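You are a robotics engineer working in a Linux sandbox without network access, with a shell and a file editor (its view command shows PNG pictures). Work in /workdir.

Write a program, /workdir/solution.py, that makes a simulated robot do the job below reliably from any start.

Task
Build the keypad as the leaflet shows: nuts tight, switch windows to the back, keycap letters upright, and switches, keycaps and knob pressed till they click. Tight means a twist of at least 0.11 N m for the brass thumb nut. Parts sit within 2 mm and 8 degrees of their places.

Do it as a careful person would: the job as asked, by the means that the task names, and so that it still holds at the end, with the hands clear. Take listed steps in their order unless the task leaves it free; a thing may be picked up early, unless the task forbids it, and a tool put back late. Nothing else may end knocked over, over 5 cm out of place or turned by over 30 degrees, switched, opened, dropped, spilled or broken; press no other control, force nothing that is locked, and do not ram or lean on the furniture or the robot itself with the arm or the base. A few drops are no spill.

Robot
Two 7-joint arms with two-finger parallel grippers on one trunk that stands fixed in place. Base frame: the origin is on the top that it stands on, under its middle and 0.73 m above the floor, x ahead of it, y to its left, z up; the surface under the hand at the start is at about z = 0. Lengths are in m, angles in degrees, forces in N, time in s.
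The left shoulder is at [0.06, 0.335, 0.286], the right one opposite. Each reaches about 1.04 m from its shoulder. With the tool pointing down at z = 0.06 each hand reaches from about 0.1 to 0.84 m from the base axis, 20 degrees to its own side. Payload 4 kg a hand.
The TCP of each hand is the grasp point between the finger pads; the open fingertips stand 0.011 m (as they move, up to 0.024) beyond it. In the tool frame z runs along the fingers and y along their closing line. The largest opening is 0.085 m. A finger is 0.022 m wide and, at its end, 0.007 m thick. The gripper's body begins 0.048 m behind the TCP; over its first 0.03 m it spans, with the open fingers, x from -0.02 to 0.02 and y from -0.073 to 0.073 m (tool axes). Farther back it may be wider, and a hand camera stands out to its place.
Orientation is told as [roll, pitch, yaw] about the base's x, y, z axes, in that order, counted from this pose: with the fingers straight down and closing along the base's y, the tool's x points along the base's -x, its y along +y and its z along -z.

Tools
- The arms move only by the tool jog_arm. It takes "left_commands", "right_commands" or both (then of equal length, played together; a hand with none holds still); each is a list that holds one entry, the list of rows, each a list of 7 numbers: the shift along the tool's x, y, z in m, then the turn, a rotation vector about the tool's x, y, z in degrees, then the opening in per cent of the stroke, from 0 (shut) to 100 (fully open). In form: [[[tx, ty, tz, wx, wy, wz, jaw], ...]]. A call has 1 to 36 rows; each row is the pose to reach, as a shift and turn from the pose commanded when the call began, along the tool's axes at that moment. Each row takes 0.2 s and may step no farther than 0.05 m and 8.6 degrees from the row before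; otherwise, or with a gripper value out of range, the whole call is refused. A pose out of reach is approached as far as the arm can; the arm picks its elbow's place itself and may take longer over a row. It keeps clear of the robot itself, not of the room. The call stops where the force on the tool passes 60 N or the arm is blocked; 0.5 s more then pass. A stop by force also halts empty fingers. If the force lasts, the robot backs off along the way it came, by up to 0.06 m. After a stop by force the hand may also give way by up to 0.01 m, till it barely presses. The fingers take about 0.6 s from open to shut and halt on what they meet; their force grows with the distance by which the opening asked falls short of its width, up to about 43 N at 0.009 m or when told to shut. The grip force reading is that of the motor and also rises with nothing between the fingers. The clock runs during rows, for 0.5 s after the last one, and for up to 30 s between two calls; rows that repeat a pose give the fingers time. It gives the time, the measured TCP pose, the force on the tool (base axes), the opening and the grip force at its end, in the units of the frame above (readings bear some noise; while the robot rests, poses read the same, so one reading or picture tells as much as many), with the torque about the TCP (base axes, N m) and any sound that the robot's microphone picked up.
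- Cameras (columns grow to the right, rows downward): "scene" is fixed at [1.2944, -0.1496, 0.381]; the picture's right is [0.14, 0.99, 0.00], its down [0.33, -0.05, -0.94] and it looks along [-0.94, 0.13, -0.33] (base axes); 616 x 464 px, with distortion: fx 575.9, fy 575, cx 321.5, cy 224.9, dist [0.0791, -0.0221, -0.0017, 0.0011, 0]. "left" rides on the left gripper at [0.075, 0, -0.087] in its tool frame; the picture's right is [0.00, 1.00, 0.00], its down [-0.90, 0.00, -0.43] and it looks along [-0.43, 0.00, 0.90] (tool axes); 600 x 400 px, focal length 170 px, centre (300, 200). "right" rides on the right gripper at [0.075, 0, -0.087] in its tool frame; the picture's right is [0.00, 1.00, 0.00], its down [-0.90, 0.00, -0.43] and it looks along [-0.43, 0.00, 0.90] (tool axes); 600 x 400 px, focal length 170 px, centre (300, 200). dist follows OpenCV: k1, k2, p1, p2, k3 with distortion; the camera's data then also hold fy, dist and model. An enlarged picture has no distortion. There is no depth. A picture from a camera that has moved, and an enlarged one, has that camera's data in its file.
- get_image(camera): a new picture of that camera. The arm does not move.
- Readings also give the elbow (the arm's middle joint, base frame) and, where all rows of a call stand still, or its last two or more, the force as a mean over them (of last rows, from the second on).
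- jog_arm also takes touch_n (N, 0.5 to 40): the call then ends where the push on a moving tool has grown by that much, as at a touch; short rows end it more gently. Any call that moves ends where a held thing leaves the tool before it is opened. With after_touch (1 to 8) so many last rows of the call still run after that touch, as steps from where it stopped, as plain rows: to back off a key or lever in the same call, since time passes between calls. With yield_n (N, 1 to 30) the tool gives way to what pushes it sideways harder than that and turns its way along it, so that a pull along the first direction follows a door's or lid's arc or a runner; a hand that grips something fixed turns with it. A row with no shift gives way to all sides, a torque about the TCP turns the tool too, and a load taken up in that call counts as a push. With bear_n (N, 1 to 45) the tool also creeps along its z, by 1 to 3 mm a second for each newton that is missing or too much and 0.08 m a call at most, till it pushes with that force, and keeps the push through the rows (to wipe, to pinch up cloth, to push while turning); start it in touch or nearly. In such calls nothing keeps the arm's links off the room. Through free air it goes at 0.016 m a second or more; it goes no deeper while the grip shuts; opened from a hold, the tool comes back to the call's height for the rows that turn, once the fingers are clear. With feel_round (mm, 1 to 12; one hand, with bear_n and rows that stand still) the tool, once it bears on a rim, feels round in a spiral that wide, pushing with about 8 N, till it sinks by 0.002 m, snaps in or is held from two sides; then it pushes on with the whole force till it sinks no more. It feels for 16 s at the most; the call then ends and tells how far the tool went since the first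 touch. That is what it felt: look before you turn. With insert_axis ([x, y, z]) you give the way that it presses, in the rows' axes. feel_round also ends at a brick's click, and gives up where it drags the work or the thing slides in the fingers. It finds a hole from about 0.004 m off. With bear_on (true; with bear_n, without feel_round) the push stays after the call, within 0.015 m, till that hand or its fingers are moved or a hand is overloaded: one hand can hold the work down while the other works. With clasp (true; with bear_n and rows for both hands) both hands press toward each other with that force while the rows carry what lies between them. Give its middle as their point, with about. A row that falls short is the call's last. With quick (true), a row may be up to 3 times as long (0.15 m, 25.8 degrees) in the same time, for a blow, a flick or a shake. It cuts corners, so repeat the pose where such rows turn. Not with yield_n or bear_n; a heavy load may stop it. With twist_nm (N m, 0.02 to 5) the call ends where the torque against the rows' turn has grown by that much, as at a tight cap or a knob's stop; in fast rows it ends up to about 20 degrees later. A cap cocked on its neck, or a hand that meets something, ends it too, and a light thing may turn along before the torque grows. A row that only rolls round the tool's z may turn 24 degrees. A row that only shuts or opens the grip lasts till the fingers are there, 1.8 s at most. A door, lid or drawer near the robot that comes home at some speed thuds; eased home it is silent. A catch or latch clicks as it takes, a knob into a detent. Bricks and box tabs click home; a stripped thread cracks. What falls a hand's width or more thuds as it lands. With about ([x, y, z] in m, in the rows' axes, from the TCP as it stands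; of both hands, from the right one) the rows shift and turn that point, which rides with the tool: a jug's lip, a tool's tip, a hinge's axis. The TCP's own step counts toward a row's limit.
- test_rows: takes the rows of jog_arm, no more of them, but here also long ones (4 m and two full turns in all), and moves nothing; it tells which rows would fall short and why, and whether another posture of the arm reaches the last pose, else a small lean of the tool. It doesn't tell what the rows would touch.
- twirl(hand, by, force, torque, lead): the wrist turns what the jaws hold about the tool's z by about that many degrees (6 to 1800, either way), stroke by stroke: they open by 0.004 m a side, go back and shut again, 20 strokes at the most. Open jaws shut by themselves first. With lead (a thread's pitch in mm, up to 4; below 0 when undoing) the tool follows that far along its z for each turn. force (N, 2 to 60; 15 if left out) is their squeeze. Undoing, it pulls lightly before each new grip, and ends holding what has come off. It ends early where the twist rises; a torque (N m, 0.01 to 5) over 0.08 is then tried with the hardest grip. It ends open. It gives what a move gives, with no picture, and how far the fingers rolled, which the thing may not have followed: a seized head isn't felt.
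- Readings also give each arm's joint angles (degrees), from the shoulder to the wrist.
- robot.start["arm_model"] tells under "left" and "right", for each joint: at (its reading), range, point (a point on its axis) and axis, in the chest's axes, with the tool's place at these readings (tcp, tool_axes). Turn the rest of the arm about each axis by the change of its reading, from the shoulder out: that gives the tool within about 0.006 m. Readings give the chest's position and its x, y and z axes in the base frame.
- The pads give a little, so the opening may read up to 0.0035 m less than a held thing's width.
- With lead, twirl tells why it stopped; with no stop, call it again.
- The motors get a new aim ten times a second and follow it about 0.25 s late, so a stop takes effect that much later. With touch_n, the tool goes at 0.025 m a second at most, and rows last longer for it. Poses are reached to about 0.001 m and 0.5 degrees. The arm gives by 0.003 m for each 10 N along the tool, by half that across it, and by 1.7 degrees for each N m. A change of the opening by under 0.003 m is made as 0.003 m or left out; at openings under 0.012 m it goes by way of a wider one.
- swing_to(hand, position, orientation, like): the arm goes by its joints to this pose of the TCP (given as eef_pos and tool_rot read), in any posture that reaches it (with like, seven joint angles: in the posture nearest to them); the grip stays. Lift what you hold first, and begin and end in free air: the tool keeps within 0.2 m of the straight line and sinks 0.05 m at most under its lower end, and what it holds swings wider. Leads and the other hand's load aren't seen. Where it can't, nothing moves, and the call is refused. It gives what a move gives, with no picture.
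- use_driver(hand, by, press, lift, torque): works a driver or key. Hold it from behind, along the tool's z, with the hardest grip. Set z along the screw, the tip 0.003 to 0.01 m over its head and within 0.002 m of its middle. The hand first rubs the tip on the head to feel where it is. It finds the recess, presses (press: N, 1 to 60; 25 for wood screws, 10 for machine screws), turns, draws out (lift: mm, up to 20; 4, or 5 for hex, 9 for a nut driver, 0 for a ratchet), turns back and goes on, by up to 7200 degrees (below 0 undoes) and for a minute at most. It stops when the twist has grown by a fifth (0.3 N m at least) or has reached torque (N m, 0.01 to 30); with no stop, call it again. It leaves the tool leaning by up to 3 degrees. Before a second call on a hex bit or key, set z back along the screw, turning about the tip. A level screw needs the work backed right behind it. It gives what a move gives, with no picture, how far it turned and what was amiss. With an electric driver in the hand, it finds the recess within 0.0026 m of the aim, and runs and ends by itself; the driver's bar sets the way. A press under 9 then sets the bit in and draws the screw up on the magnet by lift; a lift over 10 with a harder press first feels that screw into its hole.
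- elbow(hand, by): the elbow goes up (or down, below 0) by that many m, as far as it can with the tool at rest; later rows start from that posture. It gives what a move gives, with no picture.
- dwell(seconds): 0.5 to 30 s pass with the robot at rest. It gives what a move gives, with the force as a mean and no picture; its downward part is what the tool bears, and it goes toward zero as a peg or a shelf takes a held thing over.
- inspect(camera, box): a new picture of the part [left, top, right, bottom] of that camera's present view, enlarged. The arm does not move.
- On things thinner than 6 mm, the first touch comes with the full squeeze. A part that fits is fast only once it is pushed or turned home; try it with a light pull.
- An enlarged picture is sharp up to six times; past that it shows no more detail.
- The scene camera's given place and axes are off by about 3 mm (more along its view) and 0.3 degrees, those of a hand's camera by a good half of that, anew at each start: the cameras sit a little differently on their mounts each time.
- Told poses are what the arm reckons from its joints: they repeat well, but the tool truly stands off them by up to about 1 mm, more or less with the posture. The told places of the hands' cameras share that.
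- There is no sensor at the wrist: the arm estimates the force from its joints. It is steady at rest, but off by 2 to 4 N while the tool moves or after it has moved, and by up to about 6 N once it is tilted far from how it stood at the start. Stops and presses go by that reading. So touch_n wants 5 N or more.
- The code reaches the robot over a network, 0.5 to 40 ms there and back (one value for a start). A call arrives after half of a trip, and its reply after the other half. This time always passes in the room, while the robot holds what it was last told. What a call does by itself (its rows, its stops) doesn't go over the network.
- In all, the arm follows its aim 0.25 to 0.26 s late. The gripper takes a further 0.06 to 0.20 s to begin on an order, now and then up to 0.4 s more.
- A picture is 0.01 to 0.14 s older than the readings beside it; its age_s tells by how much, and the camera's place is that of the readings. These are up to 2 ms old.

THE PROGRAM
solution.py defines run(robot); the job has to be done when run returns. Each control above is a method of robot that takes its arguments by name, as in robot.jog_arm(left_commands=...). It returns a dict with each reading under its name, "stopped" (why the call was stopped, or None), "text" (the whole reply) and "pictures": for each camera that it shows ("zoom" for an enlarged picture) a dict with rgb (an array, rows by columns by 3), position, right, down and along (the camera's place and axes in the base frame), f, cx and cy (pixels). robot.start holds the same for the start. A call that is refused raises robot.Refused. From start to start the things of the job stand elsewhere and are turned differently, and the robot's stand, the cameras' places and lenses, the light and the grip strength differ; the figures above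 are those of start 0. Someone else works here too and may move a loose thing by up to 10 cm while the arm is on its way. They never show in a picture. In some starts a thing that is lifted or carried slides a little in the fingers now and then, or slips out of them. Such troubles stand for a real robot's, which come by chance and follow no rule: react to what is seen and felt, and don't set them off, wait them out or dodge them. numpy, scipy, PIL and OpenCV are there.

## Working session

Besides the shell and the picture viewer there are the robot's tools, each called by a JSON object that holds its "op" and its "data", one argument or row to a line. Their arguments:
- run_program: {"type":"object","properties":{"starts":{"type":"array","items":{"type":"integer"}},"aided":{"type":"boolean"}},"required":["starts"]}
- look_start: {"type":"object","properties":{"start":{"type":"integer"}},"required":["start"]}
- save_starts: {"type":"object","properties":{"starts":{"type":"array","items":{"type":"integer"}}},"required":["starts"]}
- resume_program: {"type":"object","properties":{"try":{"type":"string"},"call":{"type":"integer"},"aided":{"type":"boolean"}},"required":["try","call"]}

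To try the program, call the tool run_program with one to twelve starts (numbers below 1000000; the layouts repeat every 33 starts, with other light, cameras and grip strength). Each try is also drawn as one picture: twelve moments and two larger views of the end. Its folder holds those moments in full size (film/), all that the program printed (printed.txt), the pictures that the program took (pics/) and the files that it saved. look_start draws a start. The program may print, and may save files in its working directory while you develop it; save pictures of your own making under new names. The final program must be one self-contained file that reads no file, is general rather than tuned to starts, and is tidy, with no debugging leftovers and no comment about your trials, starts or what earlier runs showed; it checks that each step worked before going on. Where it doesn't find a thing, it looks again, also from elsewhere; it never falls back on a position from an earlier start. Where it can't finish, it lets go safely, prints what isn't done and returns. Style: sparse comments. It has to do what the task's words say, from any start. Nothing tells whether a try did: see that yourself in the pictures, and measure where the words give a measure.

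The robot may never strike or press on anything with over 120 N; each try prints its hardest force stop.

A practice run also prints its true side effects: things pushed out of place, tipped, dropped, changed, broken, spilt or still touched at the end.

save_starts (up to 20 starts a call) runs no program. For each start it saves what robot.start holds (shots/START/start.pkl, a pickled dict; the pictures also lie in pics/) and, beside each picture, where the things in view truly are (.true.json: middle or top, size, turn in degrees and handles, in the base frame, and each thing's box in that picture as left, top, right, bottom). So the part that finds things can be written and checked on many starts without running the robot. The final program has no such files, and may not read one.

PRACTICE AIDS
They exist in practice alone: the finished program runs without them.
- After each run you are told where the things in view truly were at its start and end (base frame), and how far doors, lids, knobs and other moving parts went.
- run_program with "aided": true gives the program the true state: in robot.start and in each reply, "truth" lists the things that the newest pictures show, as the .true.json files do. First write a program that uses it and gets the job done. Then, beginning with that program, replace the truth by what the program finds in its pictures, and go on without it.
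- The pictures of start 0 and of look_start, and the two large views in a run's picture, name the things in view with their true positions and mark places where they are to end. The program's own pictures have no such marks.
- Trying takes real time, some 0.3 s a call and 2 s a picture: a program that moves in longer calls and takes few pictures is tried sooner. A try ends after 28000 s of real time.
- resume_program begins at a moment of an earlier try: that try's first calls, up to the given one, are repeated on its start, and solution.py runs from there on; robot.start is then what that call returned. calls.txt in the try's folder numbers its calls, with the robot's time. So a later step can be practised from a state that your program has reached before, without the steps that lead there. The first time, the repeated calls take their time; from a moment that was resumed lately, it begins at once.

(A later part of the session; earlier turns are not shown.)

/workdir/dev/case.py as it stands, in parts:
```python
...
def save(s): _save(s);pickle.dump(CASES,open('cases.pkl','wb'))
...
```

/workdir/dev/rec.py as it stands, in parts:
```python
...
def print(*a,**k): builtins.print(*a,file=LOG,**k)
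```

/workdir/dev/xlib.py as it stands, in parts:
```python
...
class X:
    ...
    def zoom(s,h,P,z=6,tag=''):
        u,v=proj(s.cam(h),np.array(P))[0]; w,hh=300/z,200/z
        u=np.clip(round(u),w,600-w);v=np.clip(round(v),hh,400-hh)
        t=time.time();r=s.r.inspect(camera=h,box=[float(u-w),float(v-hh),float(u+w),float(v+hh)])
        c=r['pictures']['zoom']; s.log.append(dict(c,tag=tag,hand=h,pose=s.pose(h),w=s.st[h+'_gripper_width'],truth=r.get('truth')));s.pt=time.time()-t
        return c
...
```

```bash
cd /workdir/dev; bash build.sh; python3 - <<'E'
from PIL import Image
import glob
print(glob.glob('/workdir/runs/00[1-3]*/pics/*zoom.png')[:20])
fs=sorted(glob.glob('/workdir/runs/001*/pics/*zoom.png'))[:6]
W=Image.new('RGB',(1860,930))
for i,f in enumerate(fs): W.paste(Image.open(f),((i%3)*620,(i//3)*465))
W.save('/tmp/pv.png')
E
sed -n '/^def edge_terms/,$p' src/20_fit.py | head -70; sed -n '/^class Shape/,/def cast/p' src/10_shape.py | head -120; grep -n "def oblong" -A8 src/*.py;  grep -n "def circle" -A5 src/*.py
```

```text
[]
def edge_terms(shape, T, view, match):
    """Residuals in pixels, their gradients by each point's position, and the points."""
    index, normal, found, _ = match
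    points = apply(T, shape.at[index])
    pixels = view.project(points)
    depth = (points - view.place[:3, 3]) @ view.place[:3, 2]
    gradient = np.column_stack([normal * view.f, -np.sum(normal * (pixels - view.centre), 1)]) / depth[:, None]
    return np.sum((pixels - found) * normal, 1), gradient @ view.place[:3, :3].T, points


def fit(shape, guess, views, spread, reach=3 * MM, axes=np.eye(3), screens=(), start=None):
    """Refines a pose on the pictures' edges; gives it with the share of edges that agree.

    spread is how far the guess may be off along and about the given axes (mm, degrees).
    """
    frame = np.kron(np.eye(2), axes.T) / np.r_[np.array(spread[:3]) * MM, np.radians(spread[3:])][:, None]
    T = guess if start is None else start
    scales = [view.f / norm(view.place[:3, 3] - apply(T, shape.middle)) for view in views]
    for share in (1, 0.7, 0.4, 0.2, 0, 0):
        spans = [int(np.clip(reach * share * scale, 3, 40)) for scale in scales]
        matches = [match_edges(shape, T, view, span, screens) for view, span in zip(views, spans)]
        for sharp in (0.5, 0.25, 0.15):
            middle = apply(T, shape.middle)
            H = frame.T @ frame
            g = H @ np.r_[middle - apply(guess, shape.middle), rotvec(T @ inv(guess))]
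            for view, match, span in zip(views, matches, spans):
                residual, gradient, points = edge_terms(shape, T, view, match)
                J = np.hstack([gradient, np.cross(points - middle, gradient)])
                weight = match[3] / (1 + (residual / (span * sharp)) ** 2) ** 2 / span
                H = H + J.T @ (J * weight[:, None])
                g = g + J.T @ (weight * residual)
            T = nudged(T, -np.linalg.solve(H, g), shape.middle)
    agree = [(np.abs(edge_terms(shape, T, view, match)[0]) < 1.5) & (match[3] > 0.2)
             for view, match in zip(views, matches)]
    agree = np.concatenate(agree)
    return T, agree.sum() / max(len(agree), 25)


def contrast(shape, poses, views):
    """For some poses near each other, how strongly the pictures change across the shape's edges."""
    scores = np.zeros(len(poses))
    for view in views:
        index, normal, _ = outline(shape, poses[len(poses) // 2], view)
        if len(index):
            pixels = view.project(shape.at[index] @ poses[:, :3, :3].swapaxes(1, 2) + poses[:, None, :3, 3])
            image = np.where(view.free[..., None], np.log(view.rgb + 8), np.nan)
            step = view.sample(image, pixels + 2.5 * normal) - view.sample(image, pixels - 2.5 * normal)
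            scores += np.nansum(np.tanh(2 * norm(step)), 1)
    return scores


class Patch:
    """The paints in a picture around a point, to be compared with those of a shape."""

    def __init__(self, view, point, paint):
        self.view, self.eye, self.paint = view, view.place[:3, 3], paint
        self.grid = np.dstack(np.mgrid[-33:34, -33:34] * 0.8 * MM) @ rot(swing(Z, unit(point - self.eye)))[:, :2].T
        value, coloured = view.rgb.max(2), view.likeness(paint if paint in HUES else "red")
        near = view.project(point + self.grid)
        value = value / np.average(view.sample(value, near) + 1, weights=view.sample(coloured, near) ** 4 + 1e-9)
        dark = ramp(value, 0.65, 0.4)
        self.evidence = (2 * np.dstack([coloured, dark, (1 - coloured) * (1 - dark)]) - 1) * view.free[..., None]
        self.evidence = np.float32(self.evidence)

    def compare(self, shape, T):
        """What is seen around the shape's middle, and what should be seen there."""
        grid = apply(T, shape.middle) + self.grid
        inner = grid[14:-14, 14:-14]
        paints = shape.cast(apply(inv(T), self.eye), apply(inv(T), inner.reshape(-1, 3)))[1].reshape(inner.shape[:2])
        dark, light = paints == PAINTS.index("dark"), paints == PAINTS.index("light")
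class Shape:
    """A rigid thing as convex solids, with samples along the edges of their faces."""

    def __init__(self, step):
        self.step = step * MM
        self.samples, self.solids, self.planes, self.plane_paints, self.marks = [], [], [], [], []

    def edge(self, a, b, facing, paint, beyond=None, hole=False):
        along = unit(b - a)
        count = max(1, round(norm(b - a) / self.step))
        for u in (np.arange(count) + 0.5) / count:
            self.samples.append((a + u * (b - a), along, facing, np.cross(along, facing),
                                 facing if beyond is None else beyond, beyond is not None, hole, PAINTS.index(paint)))

    def loft(self, paint, *rings, top=None):
        n, points = len(rings[0]), np.vstack(rings)
        faces = [[k + i, k + (i + 1) % n, k + n + (i + 1) % n, k + n + i]
                 for k in range(0, len(points) - n, n) for i in range(n)]
        faces += [list(range(n))[::-1], list(range(len(points) - n, len(points)))]
        paints = [paint] * (len(faces) - 1) + [top or paint]
        normals = [unit(np.cross(points[f[1]] - points[f[0]], points[f[2]] - points[f[1]])) for f in faces]
        owner = {(a, b): k for k, f in enumerate(faces) for a, b in zip(f, f[1:] + f[:1])}
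        for (a, b), k in owner.items():
            other = owner[b, a]
            self.edge(points[a], points[b], normals[k], paints[k], normals[other] if paints[other] == paints[k] else None)
        self.solids.append((points, paint))
        self.planes.append(np.array([[*normal, normal @ points[f[0]]] for normal, f in zip(normals, faces)]))
        self.plane_paints.append(np.array([PAINTS.index(p) for p in paints]))

    def box(self, paint, width, depth, low, high, x=0.0, y=0.0, top=None):
        self.loft(paint, oblong(width, depth, low, x, y), oblong(width, depth, high, x, y), top=top)

    def opening(self, paint, ring, facing=Z):
        ring = ring[::-1] if facing[2] > 0 else ring
        for a, b in zip(ring, np.roll(ring, -1, 0)):
            self.edge(a, b, facing, paint, hole=True)

    def mark(self, paint, z, width, strokes):
        """Strokes (in tenths of a mm) on the top face or, at z = 0, on the underside."""
        ink = np.zeros(FACE.shape[:2], np.uint8)
        lines = [np.int32(np.reshape(stroke, (-1, 2)) * 24 + 2400) for stroke in strokes]
        ink = cv2.GaussianBlur(np.float32(cv2.polylines(ink, lines, False, 1, round(width * 1.5), shift=4)), (0, 0), 3)
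        self.marks.append((z * MM, ink, PAINTS.index(paint)))
        facing, inward = Z if z else -Z, np.dstack([*np.gradient(ink)[::-1], 0 * ink])
        for contour in cv2.findContours(np.uint8(ink > 0.5), cv2.RETR_LIST, cv2.CHAIN_APPROX_NONE)[0]:
            for u, v in contour[::15, 0]:
                point, along = FACE[v, u] + z * MM * Z, unit(np.cross(inward[v, u], facing)) * 0.1 * MM
                self.edge(point - along, point + along, facing, paint, hole=True)

    def creased(self):
        """The same shape for close-ups, in which every sharp edge shows whatever its paint."""
        shape = Shape(0)
        shape.solids, shape.planes = self.solids, self.planes
        shape.plane_paints = [np.full_like(paints, PAINTS.index("shade")) for paints in self.plane_paints]
        shape.samples = [(at, along, facing, outward, beyond, seam and facing @ beyond > 0.6, hole, PAINTS.index("metal"))
                         for at, along, facing, outward, beyond, seam, hole, _ in self.samples]
        return shape.done()

    def join(self, other, offset):
        self.samples += [(at + offset, *rest) for at, *rest in other.samples]
        self.solids += [(points + offset, paint) for points, paint in other.solids]
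        self.planes += [planes + np.outer(planes[:, :3] @ offset, (0, 0, 0, 1)) for planes in other.planes]
        self.plane_paints += other.plane_paints

    def above(self, z):
        """Leaves out the lower edges, which shadows blur."""
        self.samples = [sample for sample in self.samples if sample[0][2] > z * MM]

    def done(self):
        (self.at, self.along, self.facing, self.outward, self.beyond,
         self.seam, self.hole, self.paint) = (np.array(column) for column in zip(*self.samples))
        corners = np.vstack([points for points, _ in self.solids])
        self.corners = corners[ConvexHull(corners).vertices]
        self.middle = (corners.min(0) + corners.max(0)) / 2
        self.half = np.ptp(corners, axis=0) / 2
        return self

    def cast(self, eye, aims):
src/10_shape.py:8:def oblong(width, depth, z, x=0.0, y=0.0, corner=0.0):
src/10_shape.py-9-    a, b = width / 2, depth / 2
src/10_shape.py-10-    half = [(a, -b), (a, b)]
src/10_shape.py-11-    if corner:
src/10_shape.py-12-        half = [(a - corner, -b), (a, corner - b), (a, b - corner), (a - corner, b)]
src/10_shape.py-13-    return np.array([(x + s * u, y + s * v, z) for s in (1, -1) for u, v in half]) * MM
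src/10_shape.py-14-
src/10_shape.py-15-
src/10_shape.py-16-def circle(diameter, z, x=0.0, y=0.0, sides=20):
--
src/25_chart.py:90:    def oblongs(self, layer, shape, least):
src/25_chart.py-91-        """Up to three places where the shape's outline stands out, with their scores."""
src/25_chart.py-92-        for _ in range(3):
src/25_chart.py-93-            T, score = self.match(layer, framed(*shape.half[:2] / MM))
src/25_chart.py-94-            if score < least:
src/25_chart.py-95-                break
src/25_chart.py-96-            yield T, score
src/25_chart.py-97-            layer = layer * ~covered(self.points, placed(T, bulk(*shape.half / MM)))
src/25_chart.py-98-
src/10_shape.py:16:def circle(diameter, z, x=0.0, y=0.0, sides=20):
src/10_shape.py-17-    a = np.arange(sides) * 2 * np.pi / sides
src/10_shape.py-18-    radius = diameter / 2 / np.cos(np.pi / sides) ** 0.5
src/10_shape.py-19-    return np.column_stack([x + radius * np.cos(a), y + radius * np.sin(a), np.full(sides, z)]) * MM
src/10_shape.py-20-
src/10_shape.py-21-
```

View /tmp/pv.png

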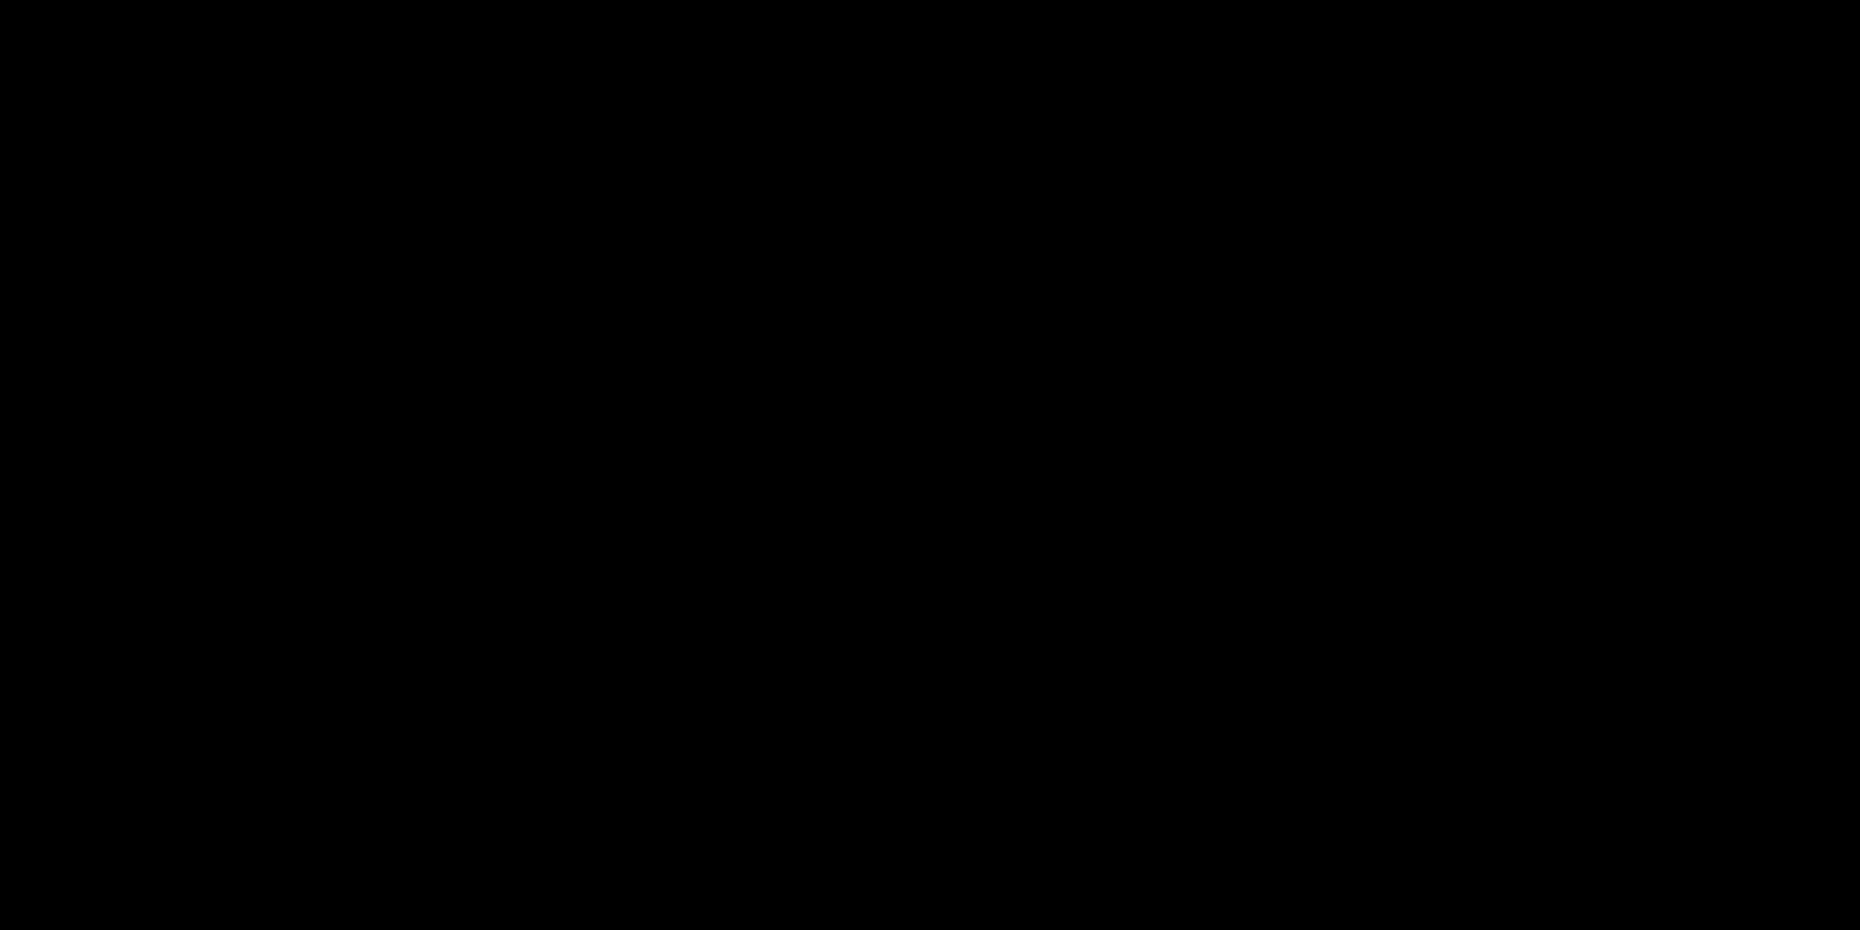

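```bash
cd /workdir/dev; ls; ls src; wc -l src/*.py; cat build.sh; ls /workdir | tail -20
```

```text
__pycache__
ba.py
big.py
build.sh
case.py
cs.py
cu.py
dbg.py
drop.py
e.py
err.py
exp.sh
fake.py
fuzz.py
g1.pkl
g1.py
g2.py
g3.py
g5.py
geo1.pkl
geo3.pkl
geo4.pkl
geo5.pkl
hold.py
idt.py
k1.py
lay.py
lg.sh
lib.py
lite.py
mem.py
mont.py
mv3.pkl
mv4.pkl
nuts.py
off.py
off2.py
pv.py
re.sh
rec.py
reg.py
resume.txt
rl.py
rp.py
snap
src
st.py
sub.py
sv.py
tm.py
tq.py
tr.sh
ts.py
wk.py
x1.py
x5.py
xlib.py
00_head.py
05_boxes.py
10_shape.py
15_parts.py
20_fit.py
25_chart.py
30_arm.py
40_bench.py
45_survey.py
50_handle.py
60_build.py
   108 src/00_head.py
    61 src/05_boxes.py
   131 src/10_shape.py
   197 src/15_parts.py
   251 src/20_fit.py
   116 src/25_chart.py
   232 src/30_arm.py
   142 src/40_bench.py
   245 src/45_survey.py
   240 src/50_handle.py
   320 src/60_build.py
  2043 total
#!/bin/bash
# build.sh [extra.py ...]: concatenates src/*.py (+ extras) into solution.py and dev/lib.py
cd /workdir/dev
python3 - "$@" <<'P'
import glob,sys
s='\n\n\n'.join(open(f).read().strip('\n') for f in sorted(glob.glob('src/*.py')))+'\n'
open('lib.py','w').write(s)
for f in sys.argv[1:]: s+='\n\n'+open(f).read()
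compile(s,'s','exec')
open('../solution.py','w').write(s)
P
dev
pics
runs
shots
solution.py
start0
sv
```

```bash
cd /workdir/dev; cat src/60_build.py
```

```text
# ---------------------------------------------------------------- the assembly

SEATED = 2.3 * MM
CLICK = ("snap", "click")
TRIES = 30
EASY = 3.5


class Builder(Handler):
    def sight_keypad(self, arm, views, without=None):
        """Measures anew where the keypad stands, as this arm reckons it; gives its shape."""
        shape, screens = Shape(0), []
        for part in self.parts:
            if part.done and part is not without:
                shape.join(part.detail, part.seat[:3, 3])
                if part.kind == "plate":
                    shape.above(BASE_TOP + 3)
            elif part.mounted:
                screens += [(part.shape, shift(z=z) @ part.at) for z in (0, part.proud)]
        shape.done()
        for view in views if arm.load else ():
            for box in placed(view.tool @ arm.hold, arm.load.bulk, MM):
                view.cover(hull(box))
        near = [shift(x * MM, y * MM) for x, y in ((0, 0), (0, 2), (0, -2), (2, 0), (-2, 0))]
        far = [nudged(np.eye(4), np.radians([0, 0, 0, 0, 0, -yaw]), np.array([*stud, 0]) * MM)
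               for yaw in (2, 4, 6) for stud in STUDS] + [shift(x * MM, y * MM) for x in (4, -4) for y in (4, -4)]
        best = 0, None
        for k, start in enumerate(near + far):
            if best[0] < (0.85 if k < len(near) else 0.75):
                best = max(best, fit(shape, self.base.at, views, (3, 3, 0.01, 0.01, 0.01, 2), 2 * MM, screens=screens,
                                     start=self.base.at @ start)[::-1], key=first)
        self.base.known = best[0] > 0.5
        if not self.base.known:
            raise Trouble("the keypad is not where it was")
        self.set_keypad(best[1])
        return shape

    def set_keypad(self, T):
        for part in self.parts:
            if part.mounted:
                part.at = None if T is None else T @ part.seat

    def find_keypad(self):
        top, T = [part for part in self.parts[:3] if part.mounted][-1], self.base.at
        self.set_keypad(None)
        top.at, top.known = T @ top.seat, False
        try:
            self.find(top)
            T, self.base.known = flat(*top.at[:2, 3], 0, heading(top.at)), True
        finally:
            self.set_keypad(T)

    def seat_views(self, arm, part):
        return [arm.look(apply(self.base.at, point), zoom) for point, zoom in ((part.seat[:3, 3], 5), (0.02 * Z, 3))]

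    def side_views(self, arm):
        """Pictures of the keypad from both sides, past the long part in the hand."""
        start = arm.aim
        for y in (0.055, -0.045):
            for x in (0, 0.03, -0.03):
                T = pose(self.base.at[:3, :3] @ (x, y, 0)) @ start
                joints = arm.follow(arm.joints, T)
                if arm.leeway(joints).min() > 1 and clearance(arm.bulk(joints), self.obstacles()) > 0.006:
                    arm.move(T)
                    break
            yield from (arm.look(apply(self.base.at, np.array([*stud, 20]) * MM), 4) for stud in STUDS)

    def height(self, arm, part):
        """How far a mounted part is seen to stand over its seat."""
        views, before = self.seat_views(arm, part), self.base.at
        shape = self.sight_keypad(arm, views, part)
        fits = [(*fit(part.detail, shift(z=z) @ keypad @ part.seat, views, (0.2, 1, 2, 0.5, 0.5, 2), 1.5 * MM,
                      arm.tool[:3, :3], [(shape, keypad)]), keypad)
                for keypad in [self.base.at] + [before] * (not part.small) for z in {0, part.proud / 2, part.proud}]
        T, agreement, keypad = max(fits, key=itemgetter(1))
        self.set_keypad(keypad)
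        if agreement < 0.4:
            raise part.missing(part.at)
        return (T - part.at)[2, 3]

    def line_up(self, arm, seat):
        """The tool pose that puts the held part on a seat, from fresh pictures of both."""
        views = self.seat_views(arm, arm.load) if arm.load.small else list(self.side_views(arm))
        self.sight_keypad(arm, views)
        arm.move(shift(z=0.025) @ self.base.at @ seat @ inv(arm.hold))
        self.check_hold(arm)
        return self.base.at @ seat @ inv(arm.hold)

    def lower(self, arm, goal):
        """Lets the held part down, rubbing it round if it rides on a rim. Gives the last reply, or None if it stays up."""
        part, top, rubbing = arm.load, 0.023, []
        for radius, slack in np.array([(1, 1), (1.7, 1.3), (2.4, 1.5), (0, 1.7)]) * MM:
            reply = arm.jog(rubbing + [shift(z=z) @ goal for z in np.linspace(top, part.proud - 2.5 * MM, 12)], touch_n=15)
            height = (arm.tool - goal)[2, 3]
            if height < part.proud + slack:
                return reply
            above, top = (height - MM, height - 2 * MM) if part.small else (0.018, 0.011)
            rubbing = [shift(r * np.cos(6 * a), r * np.sin(6 * a), z) @ goal @ turn(Z, 500 * r * np.sin(4 * a))
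                       for a, z in np.linspace((0, above), (np.pi, top), 24) for r in [radius * np.sin(a)]]
            arm.move(rubbing[0] if radius else UP @ goal, 0.008)
        return None

    def mount(self, arm):
        """Puts the held part on its seat, or aside if the grip won't do."""
        part = arm.load
        harmless_fall = shift(z=0 if part.small else MM)
        for _ in range(3):
            stance = self.seating(arm, part, harmless_fall @ inv(arm.hold), arm.width)
            if not stance:
                return self.put_aside(arm)
            self.tried.append(stance.at @ stance.grip)
            self.approach(arm, UP @ stance.at @ stance.grip, stance.joints)
            goal = self.line_up(arm, inv(self.base.at) @ stance.at)
            if apart(arm.aim, goal)[1] > 7:
                arm.move(shift(z=0.02) @ arm.aim)
            elif reply := self.lower(arm, goal):
                break
        else:
            raise Trouble(f"the {part.name} does not go in")
        clicked = bool(part.proud) and part.kind != "nut" and (heard(reply, *CLICK) or self.press(arm))
        # Some push is kept till the fingers are open, so that they don't pull the part back out.
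        arm.move(shift(z=(arm.tool - goal)[2, 3] - 1.5 * MM) @ goal, 0.002)
        self.let_go(arm, self.base.at @ part.seat, MM if part.small else PLAY)
        part.mounted = True
        part.done = clicked or self.height(arm, part) < SEATED and not part.proud

    def press(self, arm):
        """Pushes down ever harder; tells whether something clicked."""
        for _ in range(9):
            if heard(arm.move(shift(z=-3.5 * MM) @ arm.aim, 0.002), *CLICK):
                return True
            if arm.read("contact_force")[2] > 46:
                break
        return False

    def push_home(self, part):
        """Tells by touch whether a part is down on its seat; a push fit is pressed first."""
        self.free_hands()
        top = part.shape.solids[0][0][:, 2].max() if part.kind == "board" else 2 * part.shape.half[2]
        stance = self.poking(part, self.arms, [(0.04 * (not part.small), 0.012 * (not part.small), top)], [0])
        if not stance:
            raise Trouble(f"no hand can press the {part.name}")
        arm, tool = stance.arm, stance.at @ stance.grip
        self.poke(stance, -3 * MM)
        clicked = bool(part.proud) and part.kind != "nut" and self.press(arm)
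        height = (arm.tool - tool)[2, 3] + 0.6 * MM
        arm.move(UP @ tool, 0.008)
        return clicked or abs(height) < (SEATED if part.kind == "nut" else 1.5 * MM)

    def turnings(self, nut, choices=1, margin=0.02):
        """Ways to turn a nut: a cost, a stance, half a stroke, and a stance in which the other hand bars the keypad's way."""
        yaws, width, end = np.arange(0, 360, 15), nut.widths[0], np.sign(nut.seat[0, 3])
        options, obstacles = [], self.obstacles(nut)
        grips = np.array([shift(z=0.006 + fingertip(width)) @ turn(Z, yaw) @ DOWN for yaw in yaws])
        tools, hand = np.array([nut.at @ grips, UP @ nut.at @ grips]), hand_bulk(width + 2 * PLAY, width)
        free = [clearance(placed(T, hand), obstacles) > 2 * MM for T in tools.swapaxes(0, 1)]
        room = np.min(np.where(free, 90, np.minimum(np.abs(wrap(yaws[:, None] - yaws)), 90)), 1) - 15
        for arm, most in itertools.product(self.arms, (75, 45)):
            cost, joints = arm.reach(*tools)
            half = np.minimum(np.minimum(room, most), arm.leeway(joints)[:, 6] - 25)
            cost += np.where(half < 45, np.inf, (75 - half) / 20 + 1 - end * grips[:, 0, 0]) + self.staleness(tools[0], 0.01)
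            options += [((rank, cost[k]), Stance(cost[k], arm, nut.at, grips[k], width, PLAY, joints[k]), half[k])
                        for rank, k in enumerate(np.argsort(cost)[:2 * choices:2]) if cost[k] < np.inf]
        beside = [end * np.array([-x, y, 0]) * MM + 4 * MM * Z for x in (72, 40) for y in (41, 47)]
        for _, stance, half in sorted(options, key=first):
            swept = stance.arm.bulk(stance.joints + np.outer(np.linspace(-half, half, 7), np.eye(7)[6]), hand)
            if clearance(stance.arm.bulk(stance.joints, []), obstacles) < 0.01:
                continue
            self.fixtures["hand"] = joined(placed(np.array([np.eye(4), UP]), swept, margin))
            barring = self.poking(self.base, [self.other(stance.arm)], beside, (15, 30, 45))
            del self.fixtures["hand"]
            if barring:
                crossed = stance.arm.side * (apply(barring.at @ barring.grip, -WRIST * Z) - nut.at[:3, 3])[1]
                yield stance.cost + barring.cost + 20 * max(crossed + 0.05, 0), stance, half, barring

    def screw(self, nut):
        """Runs a nut down and tightens it; tells whether it is tight and on the plate."""
        plans = list(self.turnings(nut, 2)) or list(self.turnings(nut, 8, 0.012))
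        if not plans:
            raise Trouble(f"no hand can turn the {nut.name}")
        _, (_, arm, _, grip, width, play, joints), half, barring = min(plans, key=first)
        self.tried += [nut.at @ grip, barring.at @ barring.grip]
        self.poke(barring, 4 * MM)
        barring.arm.busy = True
        arm.grip(width + 2 * play)
        self.approach(arm, UP @ nut.at @ grip, joints)
        to_go = 360 * (min(self.height(arm, nut) - 0.5 * MM, nut.proud) / PITCH - 0.25)
        arm.roll(-half)
        arm.move(nut.at @ grip @ turn(Z, -half), 0.005, touch_n=15)
        tight = False
        while not tight and to_go > -1500:
            before = nut.at
            if to_go > 0:
                arm.spin(2 * half, width - 5 * MM)
            else:
                tight = arm.tighten(2 * half)
            to_go -= half * (4 if to_go > 0 else 2)
            self.sight_keypad(arm, self.seat_views(arm, nut))
            if apart(before, nut.at)[1] > 2:
                to_go = min(to_go, 0)
            arm.move(nut.at @ grip @ turn(Z, -half))
        arm.move(UP @ arm.aim)
        return tight and (self.height(arm, nut) < SEATED or self.push_home(nut))

    def awkwardness(self, T):
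        """The cost of the hardest step with the base at this pose; inf if the hands can't do every step there."""
        kept = [part.at for part in self.parts], self.fixtures, self.tried
        self.fixtures = {name: placed(np.eye(4), boxes, 5 * MM * (name not in ("block", "rest")))
                         for name, boxes in self.fixtures.items()}
        self.base.at, self.tried, worst = T, [], EASY
        for part in self.parts[1:]:
            seatings = (self.seating(arm, part, part.grips[k], part.widths[k])
                        for k in np.flatnonzero(part.straight & (part.costs < 2.5)) for arm in self.arms)
            if worst < np.inf and not any(seatings):
                worst = np.inf
            part.at, least = T @ part.seat, np.inf
            if worst < np.inf and part.kind == "nut":
                for cost, *_ in self.turnings(part):
                    if (least := min(least, cost)) < worst:
                        break
                worst = max(worst, least)
        for part, at in zip(self.parts, kept[0]):
            part.at = at
        self.fixtures, self.tried = kept[1:]
        return worst - EASY

    def advance(self, part):
        """Takes the next step with a part."""
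        self.free_hands()
        if "block" not in self.fixtures:
            self.survey()
        if self.base.mounted and not self.base.known:
            self.find_keypad()
        if part.mounted and part.kind == "nut":
            part.done = self.screw(part)
        elif part.mounted:
            part.mounted = part.done = self.push_home(part)
            if not part.done:
                self.forget(part)
        elif part is self.base:
            self.find(part)
            part.mounted = part.done = min(self.awkwardness(part.at), TRIES / 2) < part.tries
            if not part.done:
                self.put_aside(self.pick(part), self.awkwardness)
        else:
            self.find(part)
            self.mount(self.pick(part))

    def free_hands(self):
        """Draws the hands back from the work and from each other, and lays down what they hold."""
        for arm in sorted(self.arms, key=lambda arm: arm.busy):
            if arm.busy or clearance(arm.bulk(arm.joints), self.obstacles()) < 0.008:
                if not arm.load and arm.opening > arm.asked + 2 * MM:
                    arm.grip(arm.opening + PLAY)
                arm.move(UP @ arm.aim if arm.load or arm.busy else arm.aim @ BACK, 0.008)
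            arm.busy, other = False, self.other(arm)
            if other.busy:
                with suppress(Trouble):
                    self.park(arm, placed(UP @ UP, other.bulk(other.joints)))
        for arm in self.arms:
            if arm.load:
                self.put_aside(arm)

    def next_part(self):
        """The first part that still needs work. A push fit beside which a pop was heard does so anew."""
        pressed = [part for part in self.parts[:4:-1] if part.mounted]
        for arm in self.arms:
            if arm.popped_at is not None and pressed:
                min(pressed, key=lambda part: norm((part.at[:3, 3] - arm.popped_at)[:2]).round(4)).done = False
            arm.popped_at = None
        waiting = [part for part in self.parts if not part.done and not (part.mounted and part.tries >= TRIES)]
        return waiting[0] if waiting and waiting[0].tries < TRIES else None

    def attempt(self, step, *arguments):
        try:
            step(*arguments)
        except (Trouble, self.robot.Refused, ValueError, cv2.error) as trouble:
            print(trouble)

    def withdraw(self, arm):
        if arm.load:
            arm.move(shift(z=-arm.aim[2, 3]) @ arm.aim, 0.005, touch_n=10)
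            self.let_go(arm, arm.tool @ arm.hold, PLAY)
        if lowest(arm.bulk(arm.joints)) < 0.12:
            self.park(arm, bulk(3000, 3000, (0, 100)))

    def look_over(self):
        """A last look at the whole keypad: a part that isn't seen on its seat needs work anew."""
        self.free_hands()
        arm = self.vantage(self.base.middle, 0.26)
        self.sight_keypad(arm, self.views(arm, self.base, self.base.at))
        for part in self.parts:
            if part.kind in ("keycap", "knob"):
                T, quality = self.compare(arm, part)
                part.done = quality > 0.4 and norm((T - part.at)[:2, 3]) < 6 * MM

    def build(self):
        looks = 0
        while part := self.next_part():
            part.tries += 1
            if part.tries == 1:
                self.tried = []
            self.attempt(self.advance, part)
            if all(part.done for part in self.parts) and (looks := looks + 1) < 3:
                self.attempt(self.look_over)

    def finish(self):
        self.attempt(self.free_hands)
        for arm in sorted(self.arms, key=lambda arm: not arm.load):
            self.attempt(self.withdraw, arm)
        undone = [part.name for part in self.parts if not part.done]
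        print(f"Not done: {', '.join(undone)}." if undone else "The keypad is built.")


def run(robot):
    builder = Builder(robot)
    try:
        builder.build()
    finally:
        builder.finish()
```

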